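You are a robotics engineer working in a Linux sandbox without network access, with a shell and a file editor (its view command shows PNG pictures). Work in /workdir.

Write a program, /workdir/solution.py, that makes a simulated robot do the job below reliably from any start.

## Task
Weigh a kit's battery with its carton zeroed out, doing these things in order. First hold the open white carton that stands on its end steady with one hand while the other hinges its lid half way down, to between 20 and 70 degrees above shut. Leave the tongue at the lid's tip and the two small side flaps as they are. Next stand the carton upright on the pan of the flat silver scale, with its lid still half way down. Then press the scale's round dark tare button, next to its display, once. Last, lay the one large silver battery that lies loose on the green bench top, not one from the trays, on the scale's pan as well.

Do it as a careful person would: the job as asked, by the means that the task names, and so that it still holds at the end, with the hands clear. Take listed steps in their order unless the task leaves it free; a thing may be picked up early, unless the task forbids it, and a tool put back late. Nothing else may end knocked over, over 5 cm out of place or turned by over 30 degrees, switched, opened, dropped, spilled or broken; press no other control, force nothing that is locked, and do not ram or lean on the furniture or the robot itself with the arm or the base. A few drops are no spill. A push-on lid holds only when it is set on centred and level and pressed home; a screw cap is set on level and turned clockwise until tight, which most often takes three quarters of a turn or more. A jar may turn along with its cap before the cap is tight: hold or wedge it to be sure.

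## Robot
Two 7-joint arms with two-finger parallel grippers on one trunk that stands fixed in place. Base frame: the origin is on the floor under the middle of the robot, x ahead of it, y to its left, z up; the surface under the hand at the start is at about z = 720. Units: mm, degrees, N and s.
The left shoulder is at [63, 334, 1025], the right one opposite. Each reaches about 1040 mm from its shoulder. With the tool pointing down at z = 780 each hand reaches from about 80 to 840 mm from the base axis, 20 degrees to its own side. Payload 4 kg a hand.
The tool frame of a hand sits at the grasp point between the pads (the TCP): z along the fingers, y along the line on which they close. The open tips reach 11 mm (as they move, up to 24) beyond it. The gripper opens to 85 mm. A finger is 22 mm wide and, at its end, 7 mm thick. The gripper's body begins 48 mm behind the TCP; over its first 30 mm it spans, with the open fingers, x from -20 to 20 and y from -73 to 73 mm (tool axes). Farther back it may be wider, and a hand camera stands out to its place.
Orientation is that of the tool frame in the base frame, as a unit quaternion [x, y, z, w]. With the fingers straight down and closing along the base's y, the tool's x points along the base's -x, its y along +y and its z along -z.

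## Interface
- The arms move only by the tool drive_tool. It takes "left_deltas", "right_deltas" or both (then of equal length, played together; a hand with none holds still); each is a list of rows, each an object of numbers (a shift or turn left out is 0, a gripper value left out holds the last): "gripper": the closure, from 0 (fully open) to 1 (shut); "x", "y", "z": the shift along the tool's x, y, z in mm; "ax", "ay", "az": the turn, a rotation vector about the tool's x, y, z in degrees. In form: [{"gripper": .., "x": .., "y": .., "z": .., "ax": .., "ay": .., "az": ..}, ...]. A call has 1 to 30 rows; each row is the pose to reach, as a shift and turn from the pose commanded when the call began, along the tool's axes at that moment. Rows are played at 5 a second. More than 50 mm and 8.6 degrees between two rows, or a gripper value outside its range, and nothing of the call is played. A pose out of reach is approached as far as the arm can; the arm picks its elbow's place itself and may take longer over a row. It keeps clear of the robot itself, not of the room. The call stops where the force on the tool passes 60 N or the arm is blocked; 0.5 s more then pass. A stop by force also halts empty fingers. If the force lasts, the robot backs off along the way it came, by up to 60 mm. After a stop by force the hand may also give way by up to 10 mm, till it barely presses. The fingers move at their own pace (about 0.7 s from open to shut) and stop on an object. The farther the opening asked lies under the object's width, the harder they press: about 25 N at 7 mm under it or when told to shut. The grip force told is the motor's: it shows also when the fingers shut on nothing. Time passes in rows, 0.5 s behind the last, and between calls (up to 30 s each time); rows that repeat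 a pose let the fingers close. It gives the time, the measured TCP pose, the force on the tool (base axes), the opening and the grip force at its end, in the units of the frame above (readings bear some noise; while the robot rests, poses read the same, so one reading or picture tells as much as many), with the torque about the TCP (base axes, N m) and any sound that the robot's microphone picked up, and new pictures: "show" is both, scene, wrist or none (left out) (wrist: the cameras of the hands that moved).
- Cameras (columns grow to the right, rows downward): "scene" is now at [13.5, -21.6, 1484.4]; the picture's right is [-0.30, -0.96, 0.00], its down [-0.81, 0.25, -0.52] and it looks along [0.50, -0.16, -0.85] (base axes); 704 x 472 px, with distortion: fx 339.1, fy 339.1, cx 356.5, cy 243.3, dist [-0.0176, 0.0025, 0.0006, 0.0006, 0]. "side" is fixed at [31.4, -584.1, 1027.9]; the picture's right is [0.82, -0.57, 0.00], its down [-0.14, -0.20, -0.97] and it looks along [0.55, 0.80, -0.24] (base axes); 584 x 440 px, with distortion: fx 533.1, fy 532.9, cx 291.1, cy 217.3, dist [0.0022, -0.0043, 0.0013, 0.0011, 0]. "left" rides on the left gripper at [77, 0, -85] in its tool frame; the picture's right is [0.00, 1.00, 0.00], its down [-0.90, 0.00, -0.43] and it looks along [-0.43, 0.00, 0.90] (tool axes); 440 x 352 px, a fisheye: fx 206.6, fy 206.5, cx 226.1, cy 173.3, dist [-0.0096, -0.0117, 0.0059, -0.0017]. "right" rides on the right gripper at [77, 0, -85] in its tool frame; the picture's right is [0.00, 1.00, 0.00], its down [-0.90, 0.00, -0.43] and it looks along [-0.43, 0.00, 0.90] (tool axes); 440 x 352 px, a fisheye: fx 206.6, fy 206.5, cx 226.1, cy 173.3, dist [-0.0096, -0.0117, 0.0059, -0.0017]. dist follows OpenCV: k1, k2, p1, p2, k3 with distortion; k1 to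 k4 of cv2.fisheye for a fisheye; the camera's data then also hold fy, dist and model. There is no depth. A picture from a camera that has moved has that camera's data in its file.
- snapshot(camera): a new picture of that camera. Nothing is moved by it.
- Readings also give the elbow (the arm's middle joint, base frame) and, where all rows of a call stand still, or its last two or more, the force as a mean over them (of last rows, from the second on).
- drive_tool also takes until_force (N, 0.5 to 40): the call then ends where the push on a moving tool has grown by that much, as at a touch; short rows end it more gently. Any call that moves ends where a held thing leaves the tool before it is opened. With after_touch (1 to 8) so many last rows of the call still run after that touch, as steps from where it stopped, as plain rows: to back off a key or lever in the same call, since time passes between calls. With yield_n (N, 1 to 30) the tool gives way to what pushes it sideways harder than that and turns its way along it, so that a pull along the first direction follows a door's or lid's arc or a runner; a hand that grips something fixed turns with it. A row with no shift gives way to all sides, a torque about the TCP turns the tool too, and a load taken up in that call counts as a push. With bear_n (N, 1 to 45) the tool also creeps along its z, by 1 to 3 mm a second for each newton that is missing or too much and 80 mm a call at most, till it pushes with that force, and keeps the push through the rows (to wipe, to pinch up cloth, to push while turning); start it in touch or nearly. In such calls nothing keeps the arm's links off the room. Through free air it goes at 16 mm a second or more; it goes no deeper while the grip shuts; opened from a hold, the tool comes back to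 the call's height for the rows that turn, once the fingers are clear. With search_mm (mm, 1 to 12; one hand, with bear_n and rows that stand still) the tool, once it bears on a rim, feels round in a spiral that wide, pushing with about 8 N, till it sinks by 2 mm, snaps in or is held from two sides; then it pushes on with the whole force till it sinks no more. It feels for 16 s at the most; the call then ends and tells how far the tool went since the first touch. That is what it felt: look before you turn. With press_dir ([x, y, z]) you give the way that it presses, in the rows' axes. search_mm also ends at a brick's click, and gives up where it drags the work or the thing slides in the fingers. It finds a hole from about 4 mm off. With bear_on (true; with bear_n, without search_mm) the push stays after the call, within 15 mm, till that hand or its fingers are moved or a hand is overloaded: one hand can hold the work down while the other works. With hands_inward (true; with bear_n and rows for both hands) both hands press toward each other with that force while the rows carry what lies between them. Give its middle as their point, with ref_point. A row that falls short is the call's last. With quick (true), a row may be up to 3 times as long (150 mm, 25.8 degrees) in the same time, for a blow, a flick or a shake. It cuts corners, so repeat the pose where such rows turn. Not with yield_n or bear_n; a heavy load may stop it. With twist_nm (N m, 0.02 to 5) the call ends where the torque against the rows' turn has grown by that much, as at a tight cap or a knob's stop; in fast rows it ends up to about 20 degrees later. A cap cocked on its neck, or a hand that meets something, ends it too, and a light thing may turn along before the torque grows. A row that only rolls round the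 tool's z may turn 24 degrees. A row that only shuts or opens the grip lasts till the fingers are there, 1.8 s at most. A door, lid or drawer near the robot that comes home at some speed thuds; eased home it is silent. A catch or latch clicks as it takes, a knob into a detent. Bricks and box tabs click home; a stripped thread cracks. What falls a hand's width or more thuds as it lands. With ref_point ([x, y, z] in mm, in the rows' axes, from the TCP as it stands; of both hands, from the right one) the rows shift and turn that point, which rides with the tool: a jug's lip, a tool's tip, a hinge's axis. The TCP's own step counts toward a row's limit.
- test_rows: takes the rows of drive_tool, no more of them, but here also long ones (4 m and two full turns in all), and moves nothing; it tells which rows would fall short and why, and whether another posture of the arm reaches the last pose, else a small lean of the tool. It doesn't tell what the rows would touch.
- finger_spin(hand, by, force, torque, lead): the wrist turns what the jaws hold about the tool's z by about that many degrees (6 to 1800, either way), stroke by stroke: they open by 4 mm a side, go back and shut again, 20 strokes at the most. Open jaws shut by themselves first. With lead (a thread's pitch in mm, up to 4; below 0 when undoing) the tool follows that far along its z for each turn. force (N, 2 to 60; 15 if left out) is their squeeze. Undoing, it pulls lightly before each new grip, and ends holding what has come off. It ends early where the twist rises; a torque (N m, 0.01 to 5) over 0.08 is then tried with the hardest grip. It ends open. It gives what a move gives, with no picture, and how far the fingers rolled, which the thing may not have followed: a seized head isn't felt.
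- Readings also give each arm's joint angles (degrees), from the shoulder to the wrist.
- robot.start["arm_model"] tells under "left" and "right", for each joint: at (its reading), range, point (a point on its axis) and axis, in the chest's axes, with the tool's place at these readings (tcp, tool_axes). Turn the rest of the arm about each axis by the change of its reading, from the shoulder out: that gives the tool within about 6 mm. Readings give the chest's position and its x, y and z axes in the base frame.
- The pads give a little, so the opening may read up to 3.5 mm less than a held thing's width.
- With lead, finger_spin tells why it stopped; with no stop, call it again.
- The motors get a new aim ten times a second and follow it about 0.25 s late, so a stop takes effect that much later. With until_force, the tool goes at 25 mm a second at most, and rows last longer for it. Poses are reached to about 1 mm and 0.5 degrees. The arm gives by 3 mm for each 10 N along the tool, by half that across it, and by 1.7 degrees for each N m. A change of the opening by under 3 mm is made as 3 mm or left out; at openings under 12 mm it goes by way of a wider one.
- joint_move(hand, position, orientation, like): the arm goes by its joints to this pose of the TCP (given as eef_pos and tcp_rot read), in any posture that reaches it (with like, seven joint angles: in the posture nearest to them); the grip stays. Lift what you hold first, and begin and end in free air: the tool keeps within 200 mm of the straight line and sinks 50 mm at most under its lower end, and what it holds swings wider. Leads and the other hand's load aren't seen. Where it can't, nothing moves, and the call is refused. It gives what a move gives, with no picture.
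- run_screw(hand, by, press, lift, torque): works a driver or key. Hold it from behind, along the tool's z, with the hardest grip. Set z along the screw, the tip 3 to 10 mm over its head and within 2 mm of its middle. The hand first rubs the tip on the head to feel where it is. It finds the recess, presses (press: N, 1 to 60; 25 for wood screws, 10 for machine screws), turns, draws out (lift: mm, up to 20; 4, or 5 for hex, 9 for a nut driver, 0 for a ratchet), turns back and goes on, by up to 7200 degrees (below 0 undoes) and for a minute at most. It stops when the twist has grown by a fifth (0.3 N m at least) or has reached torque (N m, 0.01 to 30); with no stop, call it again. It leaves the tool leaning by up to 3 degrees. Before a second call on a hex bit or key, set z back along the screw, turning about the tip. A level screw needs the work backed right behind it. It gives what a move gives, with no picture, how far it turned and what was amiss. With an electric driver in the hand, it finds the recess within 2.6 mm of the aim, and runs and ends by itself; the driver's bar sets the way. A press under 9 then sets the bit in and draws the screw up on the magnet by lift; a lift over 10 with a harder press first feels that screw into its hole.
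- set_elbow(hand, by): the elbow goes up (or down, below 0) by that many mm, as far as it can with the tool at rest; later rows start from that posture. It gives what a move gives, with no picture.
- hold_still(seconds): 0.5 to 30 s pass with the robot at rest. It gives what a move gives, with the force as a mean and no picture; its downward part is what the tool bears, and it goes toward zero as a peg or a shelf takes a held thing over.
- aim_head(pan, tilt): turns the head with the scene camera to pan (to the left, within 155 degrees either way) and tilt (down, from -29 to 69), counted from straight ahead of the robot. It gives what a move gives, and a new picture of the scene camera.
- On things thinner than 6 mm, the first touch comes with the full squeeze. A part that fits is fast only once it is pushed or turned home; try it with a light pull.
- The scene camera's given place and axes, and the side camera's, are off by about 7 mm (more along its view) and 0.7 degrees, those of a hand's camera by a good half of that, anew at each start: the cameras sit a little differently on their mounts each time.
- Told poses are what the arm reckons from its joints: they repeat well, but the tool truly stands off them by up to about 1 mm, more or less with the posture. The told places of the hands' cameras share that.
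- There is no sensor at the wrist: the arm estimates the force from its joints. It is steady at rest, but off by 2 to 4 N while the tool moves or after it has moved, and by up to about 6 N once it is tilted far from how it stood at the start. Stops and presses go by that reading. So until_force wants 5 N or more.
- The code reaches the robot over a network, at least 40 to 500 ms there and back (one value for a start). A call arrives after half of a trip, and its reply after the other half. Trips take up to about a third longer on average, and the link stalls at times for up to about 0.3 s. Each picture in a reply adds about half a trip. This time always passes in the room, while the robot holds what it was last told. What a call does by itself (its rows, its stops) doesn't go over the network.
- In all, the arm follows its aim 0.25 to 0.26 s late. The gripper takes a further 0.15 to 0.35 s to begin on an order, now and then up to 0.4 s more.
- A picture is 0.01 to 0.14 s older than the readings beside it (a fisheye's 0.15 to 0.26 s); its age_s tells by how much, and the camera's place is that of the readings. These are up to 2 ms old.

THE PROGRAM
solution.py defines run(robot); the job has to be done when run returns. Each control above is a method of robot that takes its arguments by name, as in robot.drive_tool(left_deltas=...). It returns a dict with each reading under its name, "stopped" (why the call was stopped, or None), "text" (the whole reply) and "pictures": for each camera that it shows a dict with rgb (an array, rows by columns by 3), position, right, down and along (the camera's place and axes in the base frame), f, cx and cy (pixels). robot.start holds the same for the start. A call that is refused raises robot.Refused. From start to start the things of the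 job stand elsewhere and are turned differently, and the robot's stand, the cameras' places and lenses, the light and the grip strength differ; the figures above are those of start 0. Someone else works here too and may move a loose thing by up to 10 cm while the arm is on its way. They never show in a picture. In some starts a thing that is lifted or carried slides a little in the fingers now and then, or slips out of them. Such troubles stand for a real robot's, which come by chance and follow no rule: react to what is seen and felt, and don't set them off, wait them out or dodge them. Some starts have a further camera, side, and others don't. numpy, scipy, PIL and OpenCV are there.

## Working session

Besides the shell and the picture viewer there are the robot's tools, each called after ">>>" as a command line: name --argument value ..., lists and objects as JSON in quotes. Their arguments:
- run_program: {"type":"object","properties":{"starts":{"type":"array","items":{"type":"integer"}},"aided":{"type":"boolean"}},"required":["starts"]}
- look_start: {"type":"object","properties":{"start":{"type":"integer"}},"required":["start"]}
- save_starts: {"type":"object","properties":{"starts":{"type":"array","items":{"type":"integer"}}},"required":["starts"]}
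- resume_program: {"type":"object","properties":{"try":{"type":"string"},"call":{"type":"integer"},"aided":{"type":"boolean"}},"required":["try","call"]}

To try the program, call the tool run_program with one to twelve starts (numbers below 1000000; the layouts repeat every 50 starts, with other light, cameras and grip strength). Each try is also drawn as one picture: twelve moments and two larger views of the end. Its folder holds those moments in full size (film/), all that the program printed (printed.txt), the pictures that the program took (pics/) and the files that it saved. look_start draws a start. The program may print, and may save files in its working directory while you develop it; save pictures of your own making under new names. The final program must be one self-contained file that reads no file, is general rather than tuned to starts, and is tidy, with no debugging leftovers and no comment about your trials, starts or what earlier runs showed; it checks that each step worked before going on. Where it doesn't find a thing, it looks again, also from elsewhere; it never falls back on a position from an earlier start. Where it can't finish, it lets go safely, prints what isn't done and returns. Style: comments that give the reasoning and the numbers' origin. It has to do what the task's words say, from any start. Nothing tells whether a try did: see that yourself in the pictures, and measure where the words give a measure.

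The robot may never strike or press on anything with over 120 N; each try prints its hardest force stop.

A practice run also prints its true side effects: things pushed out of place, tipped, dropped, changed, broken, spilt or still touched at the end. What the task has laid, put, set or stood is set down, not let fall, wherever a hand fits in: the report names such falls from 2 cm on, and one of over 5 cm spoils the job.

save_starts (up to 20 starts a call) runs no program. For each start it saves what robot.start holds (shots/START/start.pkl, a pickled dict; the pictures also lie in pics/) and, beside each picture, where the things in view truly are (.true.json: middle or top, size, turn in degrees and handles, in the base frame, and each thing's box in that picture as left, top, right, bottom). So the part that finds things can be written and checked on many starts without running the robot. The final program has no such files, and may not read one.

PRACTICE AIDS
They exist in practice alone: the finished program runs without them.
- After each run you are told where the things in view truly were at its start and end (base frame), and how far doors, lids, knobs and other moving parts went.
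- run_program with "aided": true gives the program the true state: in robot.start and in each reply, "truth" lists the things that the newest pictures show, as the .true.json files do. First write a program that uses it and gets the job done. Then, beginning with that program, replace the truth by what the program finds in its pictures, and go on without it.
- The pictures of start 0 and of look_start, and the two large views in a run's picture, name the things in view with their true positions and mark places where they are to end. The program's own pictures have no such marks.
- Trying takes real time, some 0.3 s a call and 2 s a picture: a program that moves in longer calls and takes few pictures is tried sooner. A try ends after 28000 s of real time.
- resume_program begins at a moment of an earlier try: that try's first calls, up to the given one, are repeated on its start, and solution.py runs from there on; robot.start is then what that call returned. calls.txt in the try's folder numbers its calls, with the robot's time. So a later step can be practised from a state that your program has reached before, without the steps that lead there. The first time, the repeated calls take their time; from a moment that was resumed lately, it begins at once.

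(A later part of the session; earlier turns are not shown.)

>>> run_program --starts '[51,24,17,22,26,15]' --aided false

```text
start 51: the program ran to its end; ended at 327 s after 174 calls; force stops 0; side effects: none; picture: runs/026_start51/film.png
truly, at the start (base frame, mm): bar-marked carton middle [401.0, 59.0, 769.0], turned 65.0 degrees; bar-marked carton lid middle [387.0, 66.0, 827.0], turned to 118.0 degrees (shut 0.0, open 150.0); packing scale pan top [618.0, 80.0, 738.0], turned -90.0 degrees; packing scale tare button middle [514.0, 25.0, 739.0], slid to -0.0 (shut 0.0, open 2.0); large battery middle [341.0, -131.0, 724.0], turned 171.0 degrees; rubber stamp middle [530.0, -80.0, 759.0], turned 95.0 degrees; sealed kit carton middle [530.0, 300.0, 731.0], turned 170.0 degrees; kit tub lid middle [560.0, -385.0, 826.0], turned 90.0 degrees; bar-marked carton plain-side flap middle [413.0, 89.0, 824.0], turned to 100.0 degrees (shut 0.0, open 120.0); ink pad middle [580.0, -200.0, 728.0], turned 90.0 degrees; bar-marked carton seam-side flap middle [386.0, 31.0, 824.0], turned to 100.0 degrees (shut 0.0, open 120.0); bar-marked carton tongue middle [380.0, 69.0, 841.0], turned to 106.0 degrees (shut 18.0, open 108.0); sealed kit carton middle [520.0, 430.0, 731.0], turned -175.0 degrees; clear kit tub middle [560.0, -385.0, 770.0], turned 90.0 degrees; parts scoop middle [720.0, -65.0, 741.0], turned -175.0 degrees; black parts bag middle [718.0, 381.0, 742.0]
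truly, at the end (base frame, mm): bar-marked carton middle [660.0, 109.0, 787.0], turned 97.0 degrees; bar-marked carton lid middle [655.0, 108.0, 843.0], turned to 47.7 degrees (shut 0.0, open 150.0); packing scale pan top [618.0, 80.0, 738.0], turned -90.0 degrees; packing scale tare button middle [514.0, 25.0, 739.0], slid to -0.0 (shut 0.0, open 2.0); large battery middle [587.0, 67.0, 742.0], turned 75.0 degrees; kit tub lid middle [560.0, -385.0, 826.0], turned 90.0 degrees; sealed kit carton middle [530.0, 300.0, 731.0], turned 170.0 degrees; sealed kit carton middle [520.0, 430.0, 731.0], turned -175.0 degrees; rubber stamp middle [530.0, -80.0, 759.0], turned 95.0 degrees; clear kit tub middle [560.0, -385.0, 770.0], turned 90.0 degrees; ink pad middle [580.0, -200.0, 728.0], turned 90.0 degrees; bar-marked carton plain-side flap middle [654.0, 140.0, 842.0], turned to 98.8 degrees (shut 0.0, open 120.0); tester power switch middle [355.0, 597.0, 768.0], slid to -0.0 (shut 0.0, open 12.0); bar-marked carton tongue middle [666.0, 109.0, 855.0], turned to 106.2 degrees (shut 18.0, open 108.0); bar-marked carton seam-side flap middle [661.0, 77.0, 842.0], turned to 98.8 degrees (shut 0.0, open 120.0); test key middle [354.0, 652.0, 765.0], slid to -0.0 (shut 0.0, open 4.0)
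truly, parts that move: bar-marked carton lid turns from 0 (shut) to 150 (open) degrees: 118 at the start, 44.5 to 118 on the way, 47.7 at the end; packing scale tare button slides from 0 (shut) to 2 (open) mm: -0 at the start, -0 to -0 on the way, -0 at the end; bar-marked carton plain-side flap turns from 0 (shut) to 120 (open) degrees: 100 at the start, 98.8 to 100 on the way, 98.8 at the end; bar-marked carton seam-side flap turns from 0 (shut) to 120 (open) degrees: 100 at the start, 98.8 to 100 on the way, 98.8 at the end; bar-marked carton tongue turns from 18 (shut) to 108 (open) degrees: 106 at the start, 106 to 106.2 on the way, 106.2 at the end; tester power switch slides from 0 (shut) to 12 (open) mm: -0 at the start, -0 to -0 on the way, -0 at the end; test key slides from 0 (shut) to 4 (open) mm: -0 at the start, -0 to -0 on the way, -0 at the end
Done: the carton stands on the pan with its lid at about 46 degrees, the scale is tared and the battery lies on the pan.

start 24: the program ran to its end; ended at 308 s after 182 calls; force stops 0; side effects: none; picture: runs/026_start24/film.png
truly, at the start (base frame, mm): bar-marked carton middle [514.0, 25.0, 769.0], turned 71.0 degrees; bar-marked carton lid middle [499.0, 30.0, 827.0], turned to 118.0 degrees (shut 0.0, open 150.0); packing scale pan top [718.0, 130.0, 738.0], turned -90.0 degrees; packing scale tare button middle [614.0, 75.0, 739.0], slid to -0.0 (shut 0.0, open 2.0); large battery middle [386.0, -159.0, 724.0], turned 98.0 degrees; bar-marked carton plain-side flap middle [523.0, 56.0, 824.0], turned to 100.0 degrees (shut 0.0, open 120.0); kit tub lid middle [660.0, -335.0, 826.0], turned 90.0 degrees; bar-marked carton seam-side flap middle [502.0, -5.0, 824.0],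 turned to 100.0 degrees (shut 0.0, open 120.0); bar-marked carton tongue middle [492.0, 33.0, 841.0], turned to 106.0 degrees (shut 18.0, open 108.0); sealed kit carton middle [630.0, 350.0, 731.0], turned 170.0 degrees; clear kit tub middle [660.0, -335.0, 770.0], turned 90.0 degrees; packing scale middle [700.0, 130.0, 729.0], turned -90.0 degrees; rubber stamp middle [630.0, -30.0, 759.0], turned 95.0 degrees; ink pad middle [680.0, -150.0, 728.0], turned 90.0 degrees; sealed kit carton middle [620.0, 480.0, 731.0], turned -175.0 degrees; black parts bag middle [818.0, 431.0, 742.0]
truly, at the end (base frame, mm): bar-marked carton middle [737.0, 177.0, 787.0], turned -5.0 degrees; bar-marked carton lid middle [737.0, 181.0, 843.0], turned to 46.8 degrees (shut 0.0, open 150.0); packing scale pan top [718.0, 130.0, 738.0], turned -90.0 degrees; packing scale tare button middle [614.0, 75.0, 739.0], slid to -0.0 (shut 0.0, open 2.0); large battery middle [676.0, 115.0, 742.0], turned 104.0 degrees; kit tub lid middle [660.0, -335.0, 826.0], turned 90.0 degrees; sealed kit carton middle [630.0, 350.0, 731.0], turned 170.0 degrees; clear kit tub middle [660.0, -335.0, 770.0], turned 90.0 degrees; bar-marked carton seam-side flap middle [705.0, 181.0, 842.0], turned to 99.1 degrees (shut 0.0, open 120.0); sealed kit carton middle [620.0, 480.0, 731.0], turned -175.0 degrees; rubber stamp middle [630.0, -30.0, 759.0], turned 95.0 degrees; tester power switch middle [455.0, 647.0, 768.0], slid to -0.0 (shut 0.0, open 12.0); bar-marked carton tongue middle [736.0, 170.0, 855.0], turned to 106.2 degrees (shut 18.0, open 108.0); ink pad middle [680.0, -150.0, 728.0], turned 90.0 degrees; test key middle [454.0, 702.0, 765.0], slid to -0.0 (shut 0.0, open 4.0)
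truly, parts that move: bar-marked carton lid turns from 0 (shut) to 150 (open) degrees: 118 at the start, 44.5 to 118 on the way, 46.8 at the end; packing scale tare button slides from 0 (shut) to 2 (open) mm: -0 at the start, -0 to -0 on the way, -0 at the end; bar-marked carton plain-side flap turns from 0 (shut) to 120 (open) degrees: 100 at the start, 99.1 to 100 on the way, 99.1 at the end; bar-marked carton seam-side flap turns from 0 (shut) to 120 (open) degrees: 100 at the start, 99.1 to 100 on the way, 99.1 at the end; bar-marked carton tongue turns from 18 (shut) to 108 (open) degrees: 106 at the start, 106 to 106.2 on the way, 106.2 at the end; tester power switch slides from 0 (shut) to 12 (open) mm: -0 at the start, -0 to -0 on the way, -0 at the end; test key slides from 0 (shut) to 4 (open) mm: -0 at the start, -0 to -0 on the way, -0 at the end; add key slides from 0 (shut) to 4 (open) mm: -0 at the start, -0 to -0 on the way, -0 at the end
Trouble: the battery is not where it was.
Done: the carton stands on the pan with its lid at about 44 degrees, the scale is tared and the battery lies on the pan.

start 17: the program ran to its end; ended at 239 s after 159 calls; force stops 0; side effects: none; picture: runs/026_start17/film.png
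truly, at the start (base frame, mm): bar-marked carton middle [483.0, 152.0, 769.0], turned -155.0 degrees; bar-marked carton lid middle [490.0, 138.0, 827.0], turned to 118.0 degrees (shut 0.0, open 150.0); packing scale pan top [668.0, 180.0, 738.0], turned -90.0 degrees; packing scale tare button middle [564.0, 125.0, 739.0], slid to -0.0 (shut 0.0, open 2.0); large battery middle [328.0, -161.0, 724.0], turned -109.0 degrees; bar-marked carton seam-side flap middle [513.0, 164.0, 824.0], turned to 100.0 degrees (shut 0.0, open 120.0); bar-marked carton tongue middle [493.0, 131.0, 841.0], turned to 106.0 degrees (shut 18.0, open 108.0); sealed kit carton middle [580.0, 400.0, 731.0], turned 170.0 degrees; bar-marked carton plain-side flap middle [455.0, 137.0, 824.0], turned to 100.0 degrees (shut 0.0, open 120.0); sealed kit carton middle [570.0, 530.0, 731.0], turned -175.0 degrees; packing scale middle [650.0, 180.0, 729.0], turned -90.0 degrees; kit tub lid middle [610.0, -285.0, 826.0], turned 90.0 degrees; rubber stamp middle [580.0, 20.0, 759.0], turned 95.0 degrees; black parts bag middle [768.0, 481.0, 742.0]; ink pad middle [630.0, -100.0, 728.0], turned 90.0 degrees; clear kit tub middle [610.0, -285.0, 770.0], turned 90.0 degrees
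truly, at the end (base frame, mm): bar-marked carton middle [700.0, 216.0, 787.0], turned -154.0 degrees; bar-marked carton lid middle [702.0, 212.0, 843.0], turned to 45.8 degrees (shut 0.0, open 150.0); packing scale pan top [668.0, 180.0, 738.0], turned -90.0 degrees; packing scale tare button middle [564.0, 125.0, 739.0], slid to -0.0 (shut 0.0, open 2.0); large battery middle [633.0, 167.0, 742.0], turned 90.0 degrees; kit tub lid middle [610.0, -285.0, 826.0], turned 90.0 degrees; clear kit tub middle [610.0, -285.0, 770.0], turned 90.0 degrees; sealed kit carton middle [580.0, 400.0, 731.0], turned 170.0 degrees; bar-marked carton tongue middle [697.0, 222.0, 854.0], turned to 106.1 degrees (shut 18.0, open 108.0); sealed kit carton middle [570.0, 530.0, 731.0], turned -175.0 degrees; ink pad middle [630.0, -100.0, 728.0], turned 90.0 degrees; packing scale middle [650.0, 180.0, 729.0], turned -90.0 degrees; rubber stamp middle [580.0, 20.0, 759.0], turned 95.0 degrees; tester power switch middle [405.0, 697.0, 768.0], slid to -0.0 (shut 0.0, open 12.0)
truly, parts that move: bar-marked carton lid turns from 0 (shut) to 150 (open) degrees: 118 at the start, 43.8 to 118 on the way, 45.8 at the end; packing scale tare button slides from 0 (shut) to 2 (open) mm: -0 at the start, -0 to -0 on the way, -0 at the end; bar-marked carton seam-side flap turns from 0 (shut) to 120 (open) degrees: 100 at the start, 99.2 to 100 on the way, 99.2 at the end; bar-marked carton tongue turns from 18 (shut) to 108 (open) degrees: 106 at the start, 106 to 106.1 on the way, 106.1 at the end; bar-marked carton plain-side flap turns from 0 (shut) to 120 (open) degrees: 100 at the start, 99.2 to 100 on the way, 99.2 at the end; tester power switch slides from 0 (shut) to 12 (open) mm: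 -0 at the start, -0 to -0 on the way, -0 at the end; test key slides from 0 (shut) to 4 (open) mm: -0 at the start, -0 to -0 on the way, -0 at the end
Done: the carton stands on the pan with its lid at about 44 degrees, the scale is tared and the battery lies on the pan.

start 22: the program ran to its end; ended at 647 s after 295 calls; force stops 0; side effects: none; picture: runs/026_start22/film.png
truly, at the start (base frame, mm): bar-marked carton middle [489.0, 130.0, 769.0], turned -3.0 degrees; bar-marked carton lid middle [490.0, 146.0, 827.0], turned to 118.0 degrees (shut 0.0, open 150.0); packing scale pan top [668.0, 180.0, 738.0], turned -90.0 degrees; packing scale tare button middle [564.0, 125.0, 739.0], slid to -0.0 (shut 0.0, open 2.0); large battery middle [318.0, 89.0, 724.0], turned 62.0 degrees; sealed kit carton middle [580.0, 400.0, 731.0], turned 170.0 degrees; sealed kit carton middle [570.0, 530.0, 731.0], turned -175.0 degrees; bar-marked carton seam-side flap middle [457.0, 134.0, 824.0], turned to 100.0 degrees (shut 0.0, open 120.0); bar-marked carton tongue middle [490.0, 153.0, 841.0], turned to 106.0 degrees (shut 18.0, open 108.0); bar-marked carton plain-side flap middle [521.0, 131.0, 824.0], turned to 100.0 degrees (shut 0.0, open 120.0); kit tub lid middle [610.0, -285.0, 826.0], turned 90.0 degrees; rubber stamp middle [580.0, 20.0, 759.0], turned 95.0 degrees; black parts bag middle [768.0, 481.0, 742.0]; tester power switch middle [405.0, 697.0, 768.0], slid to -0.0 (shut 0.0, open 12.0); clear kit tub middle [610.0, -285.0, 770.0], turned 90.0 degrees; ink pad middle [630.0, -100.0, 728.0], turned 90.0 degrees
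truly, at the end (base frame, mm): bar-marked carton middle [704.0, 205.0, 787.0], turned 73.0 degrees; bar-marked carton lid middle [700.0, 206.0, 844.0], turned to 52.1 degrees (shut 0.0, open 150.0); packing scale pan top [668.0, 180.0, 738.0], turned -90.0 degrees; packing scale tare button middle [564.0, 125.0, 739.0], slid to -0.0 (shut 0.0, open 2.0); large battery middle [638.0, 172.0, 742.0], turned 75.0 degrees; kit tub lid middle [610.0, -285.0, 826.0], turned 90.0 degrees; clear kit tub middle [610.0, -285.0, 770.0], turned 90.0 degrees; sealed kit carton middle [580.0, 400.0, 731.0], turned 170.0 degrees; bar-marked carton seam-side flap middle [693.0, 175.0, 842.0], turned to 99.0 degrees (shut 0.0, open 120.0); bar-marked carton tongue middle [709.0, 203.0, 856.0], turned to 106.2 degrees (shut 18.0, open 108.0)
truly, parts that move: bar-marked carton lid turns from 0 (shut) to 150 (open) degrees: 118 at the start, 50 to 118 on the way, 52.1 at the end; packing scale tare button slides from 0 (shut) to 2 (open) mm: -0 at the start, -0 to -0 on the way, -0 at the end; bar-marked carton seam-side flap turns from 0 (shut) to 120 (open) degrees: 100 at the start, 99 to 100 on the way, 99 at the end; bar-marked carton tongue turns from 18 (shut) to 108 (open) degrees: 106 at the start, 106 to 106.2 on the way, 106.2 at the end; bar-marked carton plain-side flap turns from 0 (shut) to 120 (open) degrees: 100 at the start, 99 to 100 on the way, 99 at the end; tester power switch slides from 0 (shut) to 12 (open) mm: -0 at the start, -0 to -0 on the way, -0 at the end; test key slides from 0 (shut) to 4 (open) mm: -0 at the start, -0 to -0 on the way, -0 at the end
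Trouble: the battery slipped out of the fingers.
Trouble: the battery is not where it was.
Trouble: the battery slipped out of the fingers.
Trouble: the battery slipped out of the fingers.
Trouble: the battery is not where it was.
Done: the carton stands on the pan with its lid at about 50 degrees, the scale is tared and the battery lies on the pan.

start 26: the program ran to its end; ended at 324 s after 182 calls; force stops 0; side effects: none; picture: runs/026_start26/film.png
truly, at the start (base frame, mm): bar-marked carton middle [403.0, 78.0, 769.0], turned -138.0 degrees; bar-marked carton lid middle [413.0, 67.0, 827.0], turned to 118.0 degrees (shut 0.0, open 150.0); packing scale pan top [618.0, 130.0, 738.0], turned -90.0 degrees; packing scale tare button middle [514.0, 75.0, 739.0], slid to -0.0 (shut 0.0, open 2.0); large battery middle [237.0, 15.0, 724.0], turned -2.0 degrees; kit tub lid middle [560.0, -335.0, 826.0], turned 90.0 degrees; rubber stamp middle [530.0, -30.0, 759.0], turned 95.0 degrees; ink pad middle [580.0, -150.0, 728.0], turned 90.0 degrees; bar-marked carton tongue middle [418.0, 61.0, 841.0], turned to 106.0 degrees (shut 18.0, open 108.0); clear kit tub middle [560.0, -335.0, 770.0], turned 90.0 degrees; bar-marked carton plain-side flap middle [380.0, 55.0, 824.0], turned to 100.0 degrees (shut 0.0, open 120.0); bar-marked carton seam-side flap middle [428.0, 98.0, 824.0], turned to 100.0 degrees (shut 0.0, open 120.0); sealed kit carton middle [530.0, 350.0, 731.0], turned 170.0 degrees; parts scoop middle [720.0, -15.0, 741.0], turned -175.0 degrees; lot card middle [750.0, -150.0, 720.0], turned 99.0 degrees; sealed kit carton middle [520.0, 480.0, 731.0], turned -175.0 degrees
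truly, at the end (base frame, mm): bar-marked carton middle [644.0, 159.0, 787.0], turned -138.0 degrees; bar-marked carton lid middle [647.0, 155.0, 844.0], turned to 49.9 degrees (shut 0.0, open 150.0); packing scale pan top [618.0, 130.0, 738.0], turned -90.0 degrees; packing scale tare button middle [514.0, 75.0, 739.0], slid to -0.0 (shut 0.0, open 2.0); large battery middle [568.0, 111.0, 742.0], turned 90.0 degrees; kit tub lid middle [560.0, -335.0, 826.0], turned 90.0 degrees; sealed kit carton middle [530.0, 350.0, 731.0], turned 170.0 degrees; clear kit tub middle [560.0, -335.0, 770.0], turned 90.0 degrees; bar-marked carton tongue middle [640.0, 163.0, 856.0], turned to 106.2 degrees (shut 18.0, open 108.0); sealed kit carton middle [520.0, 480.0, 731.0], turned -175.0 degrees; bar-marked carton seam-side flap middle [669.0, 179.0, 842.0], turned to 99.0 degrees (shut 0.0, open 120.0); ink pad middle [580.0, -150.0, 728.0], turned 90.0 degrees; rubber stamp middle [530.0, -30.0, 759.0], turned 95.0 degrees; packing scale middle [600.0, 130.0, 729.0], turned -90.0 degrees; tester power switch middle [355.0, 647.0, 768.0], slid to -0.0 (shut 0.0, open 12.0); black parts bag middle [718.0, 431.0, 742.0]
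truly, parts that move: bar-marked carton lid turns from 0 (shut) to 150 (open) degrees: 118 at the start, 47.6 to 118 on the way, 49.9 at the end; packing scale tare button slides from 0 (shut) to 2 (open) mm: -0 at the start, -0 to -0 on the way, -0 at the end; bar-marked carton tongue turns from 18 (shut) to 108 (open) degrees: 106 at the start, 106 to 106.2 on the way, 106.2 at the end; bar-marked carton plain-side flap turns from 0 (shut) to 120 (open) degrees: 100 at the start, 99 to 100 on the way, 99 at the end; bar-marked carton seam-side flap turns from 0 (shut) to 120 (open) degrees: 100 at the start, 99 to 100 on the way, 99 at the end; tester power switch slides from 0 (shut) to 12 (open) mm: -0 at the start, -0 to -0 on the way, -0 at the end; test key slides from 0 (shut) to 4 (open) mm: -0 at the start, -0 to -0 on the way, -0 at the end; ring-marked carton seam-side flap turns from 0 (shut) to 120 (open) degrees: 92 at the start, 92 to 92 on the way, 92 at the end
Trouble: the battery is not where it was.
Done: the carton stands on the pan with its lid at about 49 degrees, the scale is tared and the battery lies on the pan.

start 15: the program ran to its end; ended at 322 s after 182 calls; force stops 0; side effects: none; picture: runs/026_start15/film.png
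truly, at the start (base frame, mm): bar-marked carton middle [373.0, 37.0, 769.0], turned 79.0 degrees; bar-marked carton lid middle [358.0, 40.0, 827.0], turned to 118.0 degrees (shut 0.0, open 150.0); packing scale pan top [618.0, 130.0, 738.0], turned -90.0 degrees; packing scale tare button middle [514.0, 75.0, 739.0], slid to -0.0 (shut 0.0, open 2.0); large battery middle [279.0, -187.0, 724.0], turned 110.0 degrees; bar-marked carton plain-side flap middle [377.0, 69.0, 824.0], turned to 100.0 degrees (shut 0.0, open 120.0); bar-marked carton seam-side flap middle [365.0, 6.0, 824.0], turned to 100.0 degrees (shut 0.0, open 120.0); bar-marked carton tongue middle [351.0, 41.0, 841.0], turned to 106.0 degrees (shut 18.0, open 108.0); packing scale middle [600.0, 130.0, 729.0], turned -90.0 degrees; sealed kit carton middle [530.0, 350.0, 731.0], turned 170.0 degrees; rubber stamp middle [530.0, -30.0, 759.0], turned 95.0 degrees; kit tub lid middle [560.0, -335.0, 826.0], turned 90.0 degrees; ink pad middle [580.0, -150.0, 728.0], turned 90.0 degrees; clear kit tub middle [560.0, -335.0, 770.0], turned 90.0 degrees; sealed kit carton middle [520.0, 480.0, 731.0], turned -175.0 degrees; black parts bag middle [718.0, 431.0, 742.0]
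truly, at the end (base frame, mm): bar-marked carton middle [656.0, 152.0, 787.0], turned 108.0 degrees; bar-marked carton lid middle [652.0, 151.0, 843.0], turned to 47.6 degrees (shut 0.0, open 150.0); packing scale pan top [618.0, 130.0, 738.0], turned -90.0 degrees; packing scale tare button middle [514.0, 75.0, 739.0], slid to -0.0 (shut 0.0, open 2.0); large battery middle [610.0, 80.0, 742.0], turned 0.0 degrees; kit tub lid middle [560.0, -335.0, 826.0], turned 90.0 degrees; sealed kit carton middle [530.0, 350.0, 731.0], turned 170.0 degrees; clear kit tub middle [560.0, -335.0, 770.0], turned 90.0 degrees; bar-marked carton plain-side flap middle [644.0, 182.0, 842.0], turned to 98.9 degrees (shut 0.0, open 120.0); sealed kit carton middle [520.0, 480.0, 731.0], turned -175.0 degrees; ink pad middle [580.0, -150.0, 728.0], turned 90.0 degrees; bar-marked carton tongue middle [663.0, 155.0, 855.0], turned to 106.2 degrees (shut 18.0, open 108.0); rubber stamp middle [530.0, -30.0, 759.0], turned 95.0 degrees; bar-marked carton seam-side flap middle [665.0, 121.0, 842.0], turned to 98.9 degrees (shut 0.0, open 120.0); packing scale middle [600.0, 130.0, 729.0], turned -90.0 degrees; tester power switch middle [355.0, 647.0, 768.0], slid to -0.0 (shut 0.0, open 12.0)
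truly, parts that move: bar-marked carton lid turns from 0 (shut) to 150 (open) degrees: 118 at the start, 45 to 118 on the way, 47.6 at the end; packing scale tare button slides from 0 (shut) to 2 (open) mm: -0 at the start, -0 to -0 on the way, -0 at the end; bar-marked carton plain-side flap turns from 0 (shut) to 120 (open) degrees: 100 at the start, 98.9 to 100 on the way, 98.9 at the end; bar-marked carton seam-side flap turns from 0 (shut) to 120 (open) degrees: 100 at the start, 98.9 to 100 on the way, 98.9 at the end; bar-marked carton tongue turns from 18 (shut) to 108 (open) degrees: 106 at the start, 106 to 106.2 on the way, 106.2 at the end; tester power switch slides from 0 (shut) to 12 (open) mm: -0 at the start, -0 to -0 on the way, -0 at the end; test key slides from 0 (shut) to 4 (open) mm: -0 at the start, -0 to -0 on the way, -0 at the end; ring-marked carton seam-side flap turns from 0 (shut) to 120 (open) degrees: 92 at the start, 92 to 92 on the way, 92 at the end
Trouble: the battery is not where it was.
Done: the carton stands on the pan with its lid at about 48 degrees, the scale is tared and the battery lies on the pan.
```

>>> run_program --starts '[203,206,211,213,221,225,227,229,233,236,243,249]' --aided false

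```text
start 203: the program ran to its end; ended at 345 s after 199 calls; force stops 0; side effects: none; picture: runs/027_start203/film.png
truly, at the start (base frame, mm): bar-marked carton middle [438.0, 10.0, 769.0], turned -159.0 degrees; bar-marked carton lid middle [444.0, -4.0, 827.0], turned to 118.0 degrees (shut 0.0, open 150.0); packing scale pan top [618.0, 130.0, 738.0], turned -90.0 degrees; packing scale tare button middle [514.0, 75.0, 739.0], slid to -0.0 (shut 0.0, open 2.0); large battery middle [429.0, -215.0, 724.0], turned -75.0 degrees; bar-marked carton tongue middle [446.0, -11.0, 841.0], turned to 106.0 degrees (shut 18.0, open 108.0); bar-marked carton seam-side flap middle [469.0, 20.0, 824.0], turned to 100.0 degrees (shut 0.0, open 120.0); kit tub lid middle [560.0, -335.0, 826.0], turned 90.0 degrees; bar-marked carton plain-side flap middle [409.0, -3.0, 824.0], turned to 100.0 degrees (shut 0.0, open 120.0); rubber stamp middle [530.0, -30.0, 759.0], turned 95.0 degrees; ink pad middle [580.0, -150.0, 728.0], turned 90.0 degrees; clear kit tub middle [560.0, -335.0, 770.0], turned 90.0 degrees; sealed kit carton middle [530.0, 350.0, 731.0], turned 170.0 degrees; packing scale middle [600.0, 130.0, 729.0], turned -90.0 degrees; lot card middle [750.0, -150.0, 720.0], turned 99.0 degrees; parts scoop middle [720.0, -15.0, 741.0], turned -175.0 degrees
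truly, at the end (base frame, mm): bar-marked carton middle [643.0, 161.0, 787.0], turned -144.0 degrees; bar-marked carton lid middle [646.0, 157.0, 843.0], turned to 47.4 degrees (shut 0.0, open 150.0); packing scale pan top [618.0, 130.0, 738.0], turned -90.0 degrees; packing scale tare button middle [514.0, 75.0, 739.0], slid to -0.0 (shut 0.0, open 2.0); large battery middle [579.0, 112.0, 742.0], turned 90.0 degrees; kit tub lid middle [560.0, -335.0, 826.0], turned 90.0 degrees; sealed kit carton middle [530.0, 350.0, 731.0], turned 170.0 degrees; clear kit tub middle [560.0, -335.0, 770.0], turned 90.0 degrees; bar-marked carton tongue middle [639.0, 166.0, 855.0], turned to 106.1 degrees (shut 18.0, open 108.0); bar-marked carton plain-side flap middle [618.0, 140.0, 842.0], turned to 99.2 degrees (shut 0.0, open 120.0); sealed kit carton middle [520.0, 480.0, 731.0], turned -175.0 degrees; ink pad middle [580.0, -150.0, 728.0], turned 90.0 degrees; rubber stamp middle [530.0, -30.0, 759.0], turned 95.0 degrees; packing scale middle [600.0, 130.0, 729.0], turned -90.0 degrees; tester power switch middle [355.0, 647.0, 768.0], slid to -0.0 (shut 0.0, open 12.0); black parts bag middle [718.0, 431.0, 742.0]
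truly, parts that move: bar-marked carton lid turns from 0 (shut) to 150 (open) degrees: 118 at the start, 45.7 to 118 on the way, 47.4 at the end; packing scale tare button slides from 0 (shut) to 2 (open) mm: -0 at the start, -0 to -0 on the way, -0 at the end; bar-marked carton tongue turns from 18 (shut) to 108 (open) degrees: 106 at the start, 106 to 106.1 on the way, 106.1 at the end; bar-marked carton seam-side flap turns from 0 (shut) to 120 (open) degrees: 100 at the start, 99.2 to 100 on the way, 99.2 at the end; bar-marked carton plain-side flap turns from 0 (shut) to 120 (open) degrees: 100 at the start, 99.2 to 100 on the way, 99.2 at the end; tester power switch slides from 0 (shut) to 12 (open) mm: -0 at the start, -0 to -0 on the way, -0 at the end; test key slides from 0 (shut) to 4 (open) mm: -0 at the start, -0 to -0 on the way, -0 at the end; ring-marked carton seam-side flap turns from 0 (shut) to 120 (open) degrees: 92 at the start, 92 to 92 on the way, 92 at the end
Trouble: the battery is not where it was.
Done: the carton stands on the pan with its lid at about 44 degrees, the scale is tared and the battery lies on the pan.

start 206: the program ran to its end; ended at 364 s after 226 calls; force stops 0; side effects: none; picture: runs/027_start206/film.png
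truly, at the start (base frame, mm): bar-marked carton middle [399.0, -27.0, 769.0], turned -14.0 degrees; bar-marked carton lid middle [403.0, -12.0, 827.0], turned to 118.0 degrees (shut 0.0, open 150.0); packing scale pan top [618.0, 130.0, 738.0], turned -90.0 degrees; packing scale tare button middle [514.0, 75.0, 739.0], slid to -0.0 (shut 0.0, open 2.0); large battery middle [436.0, -130.0, 724.0], turned 11.0 degrees; kit tub lid middle [560.0, -335.0, 826.0], turned 90.0 degrees; sealed kit carton middle [530.0, 350.0, 731.0], turned 170.0 degrees; bar-marked carton tongue middle [404.0, -5.0, 841.0], turned to 106.0 degrees (shut 18.0, open 108.0); clear kit tub middle [560.0, -335.0, 770.0], turned 90.0 degrees; bar-marked carton plain-side flap middle [431.0, -33.0, 824.0], turned to 100.0 degrees (shut 0.0, open 120.0); packing scale middle [600.0, 130.0, 729.0], turned -90.0 degrees; bar-marked carton seam-side flap middle [368.0, -17.0, 824.0], turned to 100.0 degrees (shut 0.0, open 120.0); sealed kit carton middle [520.0, 480.0, 731.0], turned -175.0 degrees; ink pad middle [580.0, -150.0, 728.0], turned 90.0 degrees; rubber stamp middle [530.0, -30.0, 759.0], turned 95.0 degrees; black parts bag middle [718.0, 431.0, 742.0]
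truly, at the end (base frame, mm): bar-marked carton middle [642.0, 171.0, 787.0], turned -11.0 degrees; bar-marked carton lid middle [642.0, 173.0, 841.0], turned to 27.9 degrees (shut 0.0, open 150.0); packing scale pan top [618.0, 130.0, 738.0], turned -90.0 degrees; packing scale tare button middle [514.0, 75.0, 739.0], slid to -0.0 (shut 0.0, open 2.0); large battery middle [578.0, 116.0, 742.0], turned 89.0 degrees; kit tub lid middle [560.0, -335.0, 826.0], turned 90.0 degrees; sealed kit carton middle [530.0, 350.0, 731.0], turned 170.0 degrees; bar-marked carton seam-side flap middle [607.0, 180.0, 840.0], turned to 136.5 degrees (shut 0.0, open 120.0); clear kit tub middle [560.0, -335.0, 770.0], turned 90.0 degrees; sealed kit carton middle [520.0, 480.0, 731.0], turned -175.0 degrees; bar-marked carton tongue middle [640.0, 159.0, 848.0], turned to 106.4 degrees (shut 18.0, open 108.0); ink pad middle [580.0, -150.0, 728.0], turned 90.0 degrees; rubber stamp middle [530.0, -30.0, 759.0], turned 95.0 degrees; bar-marked carton plain-side flap middle [674.0, 166.0, 842.0], turned to 98.6 degrees (shut 0.0, open 120.0); packing scale middle [600.0, 130.0, 729.0], turned -90.0 degrees; tester power switch middle [355.0, 647.0, 768.0], slid to -0.0 (shut 0.0, open 12.0)
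truly, parts that move: bar-marked carton lid turns from 0 (shut) to 150 (open) degrees: 118 at the start, 1.3 to 118 on the way, 27.9 at the end; packing scale tare button slides from 0 (shut) to 2 (open) mm: -0 at the start, -0 to -0 on the way, -0 at the end; bar-marked carton tongue turns from 18 (shut) to 108 (open) degrees: 106 at the start, 106 to 106.4 on the way, 106.4 at the end; bar-marked carton plain-side flap turns from 0 (shut) to 120 (open) degrees: 100 at the start, 98.6 to 100 on the way, 98.6 at the end; bar-marked carton seam-side flap turns from 0 (shut) to 120 (open) degrees: 100 at the start, 99.1 to 150.2 on the way, 136.5 at the end; tester power switch slides from 0 (shut) to 12 (open) mm: -0 at the start, -0 to -0 on the way, -0 at the end; test key slides from 0 (shut) to 4 (open) mm: -0 at the start, -0 to -0 on the way, -0 at the end
Trouble: the fingers did not close on the carton (opening 25 mm).
Done: the carton stands on the pan with its lid at about 28 degrees, the scale is tared and the battery lies on the pan.

start 211: the program ran to its end; ended at 230 s after 168 calls; force stops 0; side effects: none; picture: runs/027_start211/film.png
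truly, at the start (base frame, mm): bar-marked carton middle [479.0, 12.0, 769.0], turned -65.0 degrees; bar-marked carton lid middle [493.0, 19.0, 827.0], turned to 118.0 degrees (shut 0.0, open 150.0); packing scale pan top [718.0, 130.0, 738.0], turned -90.0 degrees; packing scale tare button middle [614.0, 75.0, 739.0], slid to -0.0 (shut 0.0, open 2.0); large battery middle [357.0, -116.0, 724.0], turned -35.0 degrees; bar-marked carton plain-side flap middle [495.0, -16.0, 824.0], turned to 100.0 degrees (shut 0.0, open 120.0); bar-marked carton tongue middle [500.0, 22.0, 841.0], turned to 106.0 degrees (shut 18.0, open 108.0); bar-marked carton seam-side flap middle [467.0, 42.0, 824.0], turned to 100.0 degrees (shut 0.0, open 120.0); sealed kit carton middle [630.0, 350.0, 731.0], turned 170.0 degrees; sealed kit carton middle [620.0, 480.0, 731.0], turned -175.0 degrees; kit tub lid middle [660.0, -335.0, 826.0], turned 90.0 degrees; packing scale middle [700.0, 130.0, 729.0], turned -90.0 degrees; rubber stamp middle [630.0, -30.0, 759.0], turned 95.0 degrees; clear kit tub middle [660.0, -335.0, 770.0], turned 90.0 degrees; ink pad middle [680.0, -150.0, 728.0], turned 90.0 degrees; tester power switch middle [455.0, 647.0, 768.0], slid to -0.0 (shut 0.0, open 12.0)
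truly, at the end (base frame, mm): bar-marked carton middle [746.0, 176.0, 787.0], turned 175.0 degrees; bar-marked carton lid middle [745.0, 172.0, 843.0], turned to 49.1 degrees (shut 0.0, open 150.0); packing scale pan top [718.0, 130.0, 738.0], turned -90.0 degrees; packing scale tare button middle [614.0, 75.0, 739.0], slid to -0.0 (shut 0.0, open 2.0); large battery middle [678.0, 137.0, 742.0], turned 91.0 degrees; kit tub lid middle [660.0, -335.0, 826.0], turned 90.0 degrees; sealed kit carton middle [630.0, 350.0, 731.0], turned 170.0 degrees; clear kit tub middle [660.0, -335.0, 770.0], turned 90.0 degrees; sealed kit carton middle [620.0, 480.0, 731.0], turned -175.0 degrees; bar-marked carton plain-side flap middle [714.0, 177.0, 842.0], turned to 99.2 degrees (shut 0.0, open 120.0); tester power switch middle [455.0, 647.0, 768.0], slid to -0.0 (shut 0.0, open 12.0); rubber stamp middle [630.0, -30.0, 759.0], turned 95.0 degrees; bar-marked carton tongue middle [746.0, 182.0, 855.0], turned to 106.2 degrees (shut 18.0, open 108.0); ink pad middle [680.0, -150.0, 728.0], turned 90.0 degrees; test key middle [454.0, 702.0, 765.0], slid to -0.0 (shut 0.0, open 4.0); packing scale middle [700.0, 130.0, 729.0], turned -90.0 degrees
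truly, parts that move: bar-marked carton lid turns from 0 (shut) to 150 (open) degrees: 118 at the start, 47.1 to 118 on the way, 49.1 at the end; packing scale tare button slides from 0 (shut) to 2 (open) mm: -0 at the start, -0 to -0 on the way, -0 at the end; bar-marked carton plain-side flap turns from 0 (shut) to 120 (open) degrees: 100 at the start, 99.2 to 100 on the way, 99.2 at the end; bar-marked carton tongue turns from 18 (shut) to 108 (open) degrees: 106 at the start, 106 to 106.2 on the way, 106.2 at the end; bar-marked carton seam-side flap turns from 0 (shut) to 120 (open) degrees: 100 at the start, 99.2 to 100 on the way, 99.2 at the end; tester power switch slides from 0 (shut) to 12 (open) mm: -0 at the start, -0 to -0 on the way, -0 at the end; test key slides from 0 (shut) to 4 (open) mm: -0 at the start, -0 to -0 on the way, -0 at the end
Done: the carton stands on the pan with its lid at about 48 degrees, the scale is tared and the battery lies on the pan.

start 213: the program ran to its end; ended at 266 s after 158 calls; force stops 0; side effects: none; picture: runs/027_start213/film.png
truly, at the start (base frame, mm): bar-marked carton middle [370.0, 100.0, 769.0], turned 90.0 degrees; bar-marked carton lid middle [354.0, 100.0, 827.0], turned to 118.0 degrees (shut 0.0, open 150.0); packing scale pan top [618.0, 130.0, 738.0], turned -90.0 degrees; packing scale tare button middle [514.0, 75.0, 739.0], slid to -0.0 (shut 0.0, open 2.0); large battery middle [424.0, 35.0, 724.0], turned 109.0 degrees; kit tub lid middle [560.0, -335.0, 826.0], turned 90.0 degrees; rubber stamp middle [530.0, -30.0, 759.0], turned 95.0 degrees; ink pad middle [580.0, -150.0, 728.0], turned 90.0 degrees; clear kit tub middle [560.0, -335.0, 770.0], turned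 90.0 degrees; bar-marked carton seam-side flap middle [368.0, 68.0, 824.0], turned to 100.0 degrees (shut 0.0, open 120.0); sealed kit carton middle [530.0, 350.0, 731.0], turned 170.0 degrees; bar-marked carton tongue middle [347.0, 100.0, 841.0], turned to 106.0 degrees (shut 18.0, open 108.0); lot card middle [750.0, -150.0, 720.0], turned 99.0 degrees; parts scoop middle [720.0, -15.0, 741.0], turned -175.0 degrees; bar-marked carton plain-side flap middle [368.0, 132.0, 824.0], turned to 100.0 degrees (shut 0.0, open 120.0); sealed kit carton middle [520.0, 480.0, 731.0], turned -175.0 degrees
truly, at the end (base frame, mm): bar-marked carton middle [656.0, 153.0, 787.0], turned 105.0 degrees; bar-marked carton lid middle [652.0, 152.0, 843.0], turned to 44.9 degrees (shut 0.0, open 150.0); packing scale pan top [618.0, 130.0, 738.0], turned -90.0 degrees; packing scale tare button middle [514.0, 75.0, 739.0], slid to -0.0 (shut 0.0, open 2.0); large battery middle [605.0, 79.0, 742.0], turned -1.0 degrees; kit tub lid middle [560.0, -335.0, 826.0], turned 90.0 degrees; sealed kit carton middle [530.0, 350.0, 731.0], turned 170.0 degrees; clear kit tub middle [560.0, -335.0, 770.0], turned 90.0 degrees; sealed kit carton middle [520.0, 480.0, 731.0], turned -175.0 degrees; ink pad middle [580.0, -150.0, 728.0], turned 90.0 degrees; rubber stamp middle [530.0, -30.0, 759.0], turned 95.0 degrees; bar-marked carton tongue middle [663.0, 155.0, 854.0], turned to 106.2 degrees (shut 18.0, open 108.0); packing scale middle [600.0, 130.0, 729.0], turned -90.0 degrees; tester power switch middle [355.0, 647.0, 768.0], slid to -0.0 (shut 0.0, open 12.0); black parts bag middle [718.0, 431.0, 742.0]; test key middle [354.0, 702.0, 765.0], slid to -0.0 (shut 0.0, open 4.0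)
truly, parts that move: bar-marked carton lid turns from 0 (shut) to 150 (open) degrees: 118 at the start, 42.6 to 118 on the way, 44.9 at the end; packing scale tare button slides from 0 (shut) to 2 (open) mm: -0 at the start, -0 to -0 on the way, -0 at the end; bar-marked carton seam-side flap turns from 0 (shut) to 120 (open) degrees: 100 at the start, 99.1 to 100 on the way, 99.1 at the end; bar-marked carton tongue turns from 18 (shut) to 108 (open) degrees: 106 at the start, 106 to 106.2 on the way, 106.2 at the end; bar-marked carton plain-side flap turns from 0 (shut) to 120 (open) degrees: 100 at the start, 99.1 to 100 on the way, 99.1 at the end; tester power switch slides from 0 (shut) to 12 (open) mm: -0 at the start, -0 to -0 on the way, -0 at the end; test key slides from 0 (shut) to 4 (open) mm: -0 at the start, -0 to -0 on the way, -0 at the end
Done: the carton stands on the pan with its lid at about 45 degrees, the scale is tared and the battery lies on the pan.

start 221: the program ran to its end; ended at 319 s after 175 calls; force stops 0; side effects: none; picture: runs/027_start221/film.png
truly, at the start (base frame, mm): bar-marked carton middle [366.0, 23.0, 769.0], turned -130.0 degrees; bar-marked carton lid middle [378.0, 13.0, 827.0], turned to 118.0 degrees (shut 0.0, open 150.0); packing scale pan top [618.0, 130.0, 738.0], turned -90.0 degrees; packing scale tare button middle [514.0, 75.0, 739.0], slid to -0.0 (shut 0.0, open 2.0); large battery middle [273.0, -175.0, 724.0], turned -111.0 degrees; kit tub lid middle [560.0, -335.0, 826.0], turned 90.0 degrees; clear kit tub middle [560.0, -335.0, 770.0], turned 90.0 degrees; sealed kit carton middle [530.0, 350.0, 731.0], turned 170.0 degrees; ink pad middle [580.0, -150.0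, 728.0], turned 90.0 degrees; bar-marked carton tongue middle [384.0, 9.0, 841.0], turned to 106.0 degrees (shut 18.0, open 108.0); rubber stamp middle [530.0, -30.0, 759.0], turned 95.0 degrees; packing scale middle [600.0, 130.0, 729.0], turned -90.0 degrees; bar-marked carton plain-side flap middle [347.0, -3.0, 824.0], turned to 100.0 degrees (shut 0.0, open 120.0); sealed kit carton middle [520.0, 480.0, 731.0], turned -175.0 degrees; black parts bag middle [718.0, 431.0, 742.0]; bar-marked carton seam-side flap middle [388.0, 47.0, 824.0], turned to 100.0 degrees (shut 0.0, open 120.0)
truly, at the end (base frame, mm): bar-marked carton middle [651.0, 150.0, 787.0], turned -67.0 degrees; bar-marked carton lid middle [655.0, 152.0, 843.0], turned to 47.1 degrees (shut 0.0, open 150.0); packing scale pan top [618.0, 130.0, 738.0], turned -90.0 degrees; packing scale tare button middle [514.0, 75.0, 739.0], slid to -0.0 (shut 0.0, open 2.0); large battery middle [587.0, 114.0, 742.0], turned 75.0 degrees; kit tub lid middle [560.0, -335.0, 826.0], turned 90.0 degrees; sealed kit carton middle [530.0, 350.0, 731.0], turned 170.0 degrees; clear kit tub middle [560.0, -335.0, 770.0], turned 90.0 degrees; bar-marked carton seam-side flap middle [641.0, 181.0, 842.0], turned to 98.9 degrees (shut 0.0, open 120.0); sealed kit carton middle [520.0, 480.0, 731.0], turned -175.0 degrees; bar-marked carton tongue middle [645.0, 148.0, 855.0], turned to 106.2 degrees (shut 18.0, open 108.0); ink pad middle [580.0, -150.0, 728.0], turned 90.0 degrees; rubber stamp middle [530.0, -30.0, 759.0], turned 95.0 degrees; packing scale middle [600.0, 130.0, 729.0], turned -90.0 degrees; tester power switch middle [355.0, 647.0, 768.0], slid to -0.0 (shut 0.0, open 12.0); black parts bag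 middle [718.0, 431.0, 742.0]
truly, parts that move: bar-marked carton lid turns from 0 (shut) to 150 (open) degrees: 118 at the start, 43.9 to 118 on the way, 47.1 at the end; packing scale tare button slides from 0 (shut) to 2 (open) mm: -0 at the start, -0 to -0 on the way, -0 at the end; bar-marked carton tongue turns from 18 (shut) to 108 (open) degrees: 106 at the start, 106 to 106.2 on the way, 106.2 at the end; bar-marked carton plain-side flap turns from 0 (shut) to 120 (open) degrees: 100 at the start, 98.9 to 100 on the way, 98.9 at the end; bar-marked carton seam-side flap turns from 0 (shut) to 120 (open) degrees: 100 at the start, 98.9 to 100 on the way, 98.9 at the end; tester power switch slides from 0 (shut) to 12 (open) mm: -0 at the start, -0 to -0 on the way, -0 at the end; test key slides from 0 (shut) to 4 (open) mm: -0 at the start, -0 to -0 on the way, -0 at the end
Done: the carton stands on the pan with its lid at about 45 degrees, the scale is tared and the battery lies on the pan.

start 225: the program ran to its end; ended at 303 s after 190 calls; force stops 0; side effects: none; picture: runs/027_start225/film.png
truly, at the start (base frame, mm): bar-marked carton middle [454.0, 80.0, 769.0], turned -15.0 degrees; bar-marked carton lid middle [458.0, 95.0, 827.0], turned to 118.0 degrees (shut 0.0, open 150.0); packing scale pan top [668.0, 130.0, 738.0], turned -90.0 degrees; packing scale tare button middle [564.0, 75.0, 739.0], slid to -0.0 (shut 0.0, open 2.0); large battery middle [396.0, -24.0, 724.0], turned 116.0 degrees; bar-marked carton tongue middle [460.0, 102.0, 841.0], turned to 106.0 degrees (shut 18.0, open 108.0); bar-marked carton plain-side flap middle [486.0, 74.0, 824.0], turned to 100.0 degrees (shut 0.0, open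 120.0); rubber stamp middle [580.0, -30.0, 759.0], turned 95.0 degrees; kit tub lid middle [610.0, -335.0, 826.0], turned 90.0 degrees; bar-marked carton seam-side flap middle [423.0, 91.0, 824.0], turned to 100.0 degrees (shut 0.0, open 120.0); ink pad middle [630.0, -150.0, 728.0], turned 90.0 degrees; clear kit tub middle [610.0, -335.0, 770.0], turned 90.0 degrees; sealed kit carton middle [580.0, 350.0, 731.0], turned 170.0 degrees; sealed kit carton middle [570.0, 480.0, 731.0], turned -175.0 degrees; parts scoop middle [770.0, -15.0, 741.0], turned -175.0 degrees; packing scale middle [650.0, 130.0, 729.0], turned -90.0 degrees
truly, at the end (base frame, mm): bar-marked carton middle [708.0, 158.0, 787.0], turned 75.0 degrees; bar-marked carton lid middle [703.0, 159.0, 843.0], turned to 47.8 degrees (shut 0.0, open 150.0); packing scale pan top [668.0, 130.0, 738.0], turned -90.0 degrees; packing scale tare button middle [564.0, 75.0, 739.0], slid to -0.0 (shut 0.0, open 2.0); large battery middle [641.0, 117.0, 742.0], turned 76.0 degrees; kit tub lid middle [610.0, -335.0, 826.0], turned 90.0 degrees; sealed kit carton middle [580.0, 350.0, 731.0], turned 170.0 degrees; clear kit tub middle [610.0, -335.0, 770.0], turned 90.0 degrees; sealed kit carton middle [570.0, 480.0, 731.0], turned -175.0 degrees; rubber stamp middle [580.0, -30.0, 759.0], turned 95.0 degrees; ink pad middle [630.0, -150.0, 728.0], turned 90.0 degrees; bar-marked carton tongue middle [714.0, 157.0, 855.0], turned to 106.1 degrees (shut 18.0, open 108.0); tester power switch middle [405.0, 647.0, 768.0], slid to -0.0 (shut 0.0, open 12.0); bar-marked carton seam-side flap middle [697.0, 128.0, 842.0], turned to 99.2 degrees (shut 0.0, open 120.0); packing scale middle [650.0, 130.0,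 729.0], turned -90.0 degrees; test key middle [404.0, 702.0, 765.0], slid to -0.0 (shut 0.0, open 4.0)
truly, parts that move: bar-marked carton lid turns from 0 (shut) to 150 (open) degrees: 118 at the start, 46 to 118 on the way, 47.8 at the end; packing scale tare button slides from 0 (shut) to 2 (open) mm: -0 at the start, -0 to -0 on the way, -0 at the end; bar-marked carton tongue turns from 18 (shut) to 108 (open) degrees: 106 at the start, 106 to 106.1 on the way, 106.1 at the end; bar-marked carton plain-side flap turns from 0 (shut) to 120 (open) degrees: 100 at the start, 99.2 to 100 on the way, 99.2 at the end; bar-marked carton seam-side flap turns from 0 (shut) to 120 (open) degrees: 100 at the start, 99.2 to 100 on the way, 99.2 at the end; tester power switch slides from 0 (shut) to 12 (open) mm: -0 at the start, -0 to -0 on the way, -0 at the end; test key slides from 0 (shut) to 4 (open) mm: -0 at the start, -0 to -0 on the way, -0 at the end; add key slides from 0 (shut) to 4 (open) mm: -0 at the start, -0 to -0 on the way, -0 at the end
Trouble: the battery slipped out of the fingers.
Done: the carton stands on the pan with its lid at about 46 degrees, the scale is tared and the battery lies on the pan.

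start 227: the program ran to its end; ended at 276 s after 159 calls; force stops 0; side effects: none; picture: runs/027_start227/film.png
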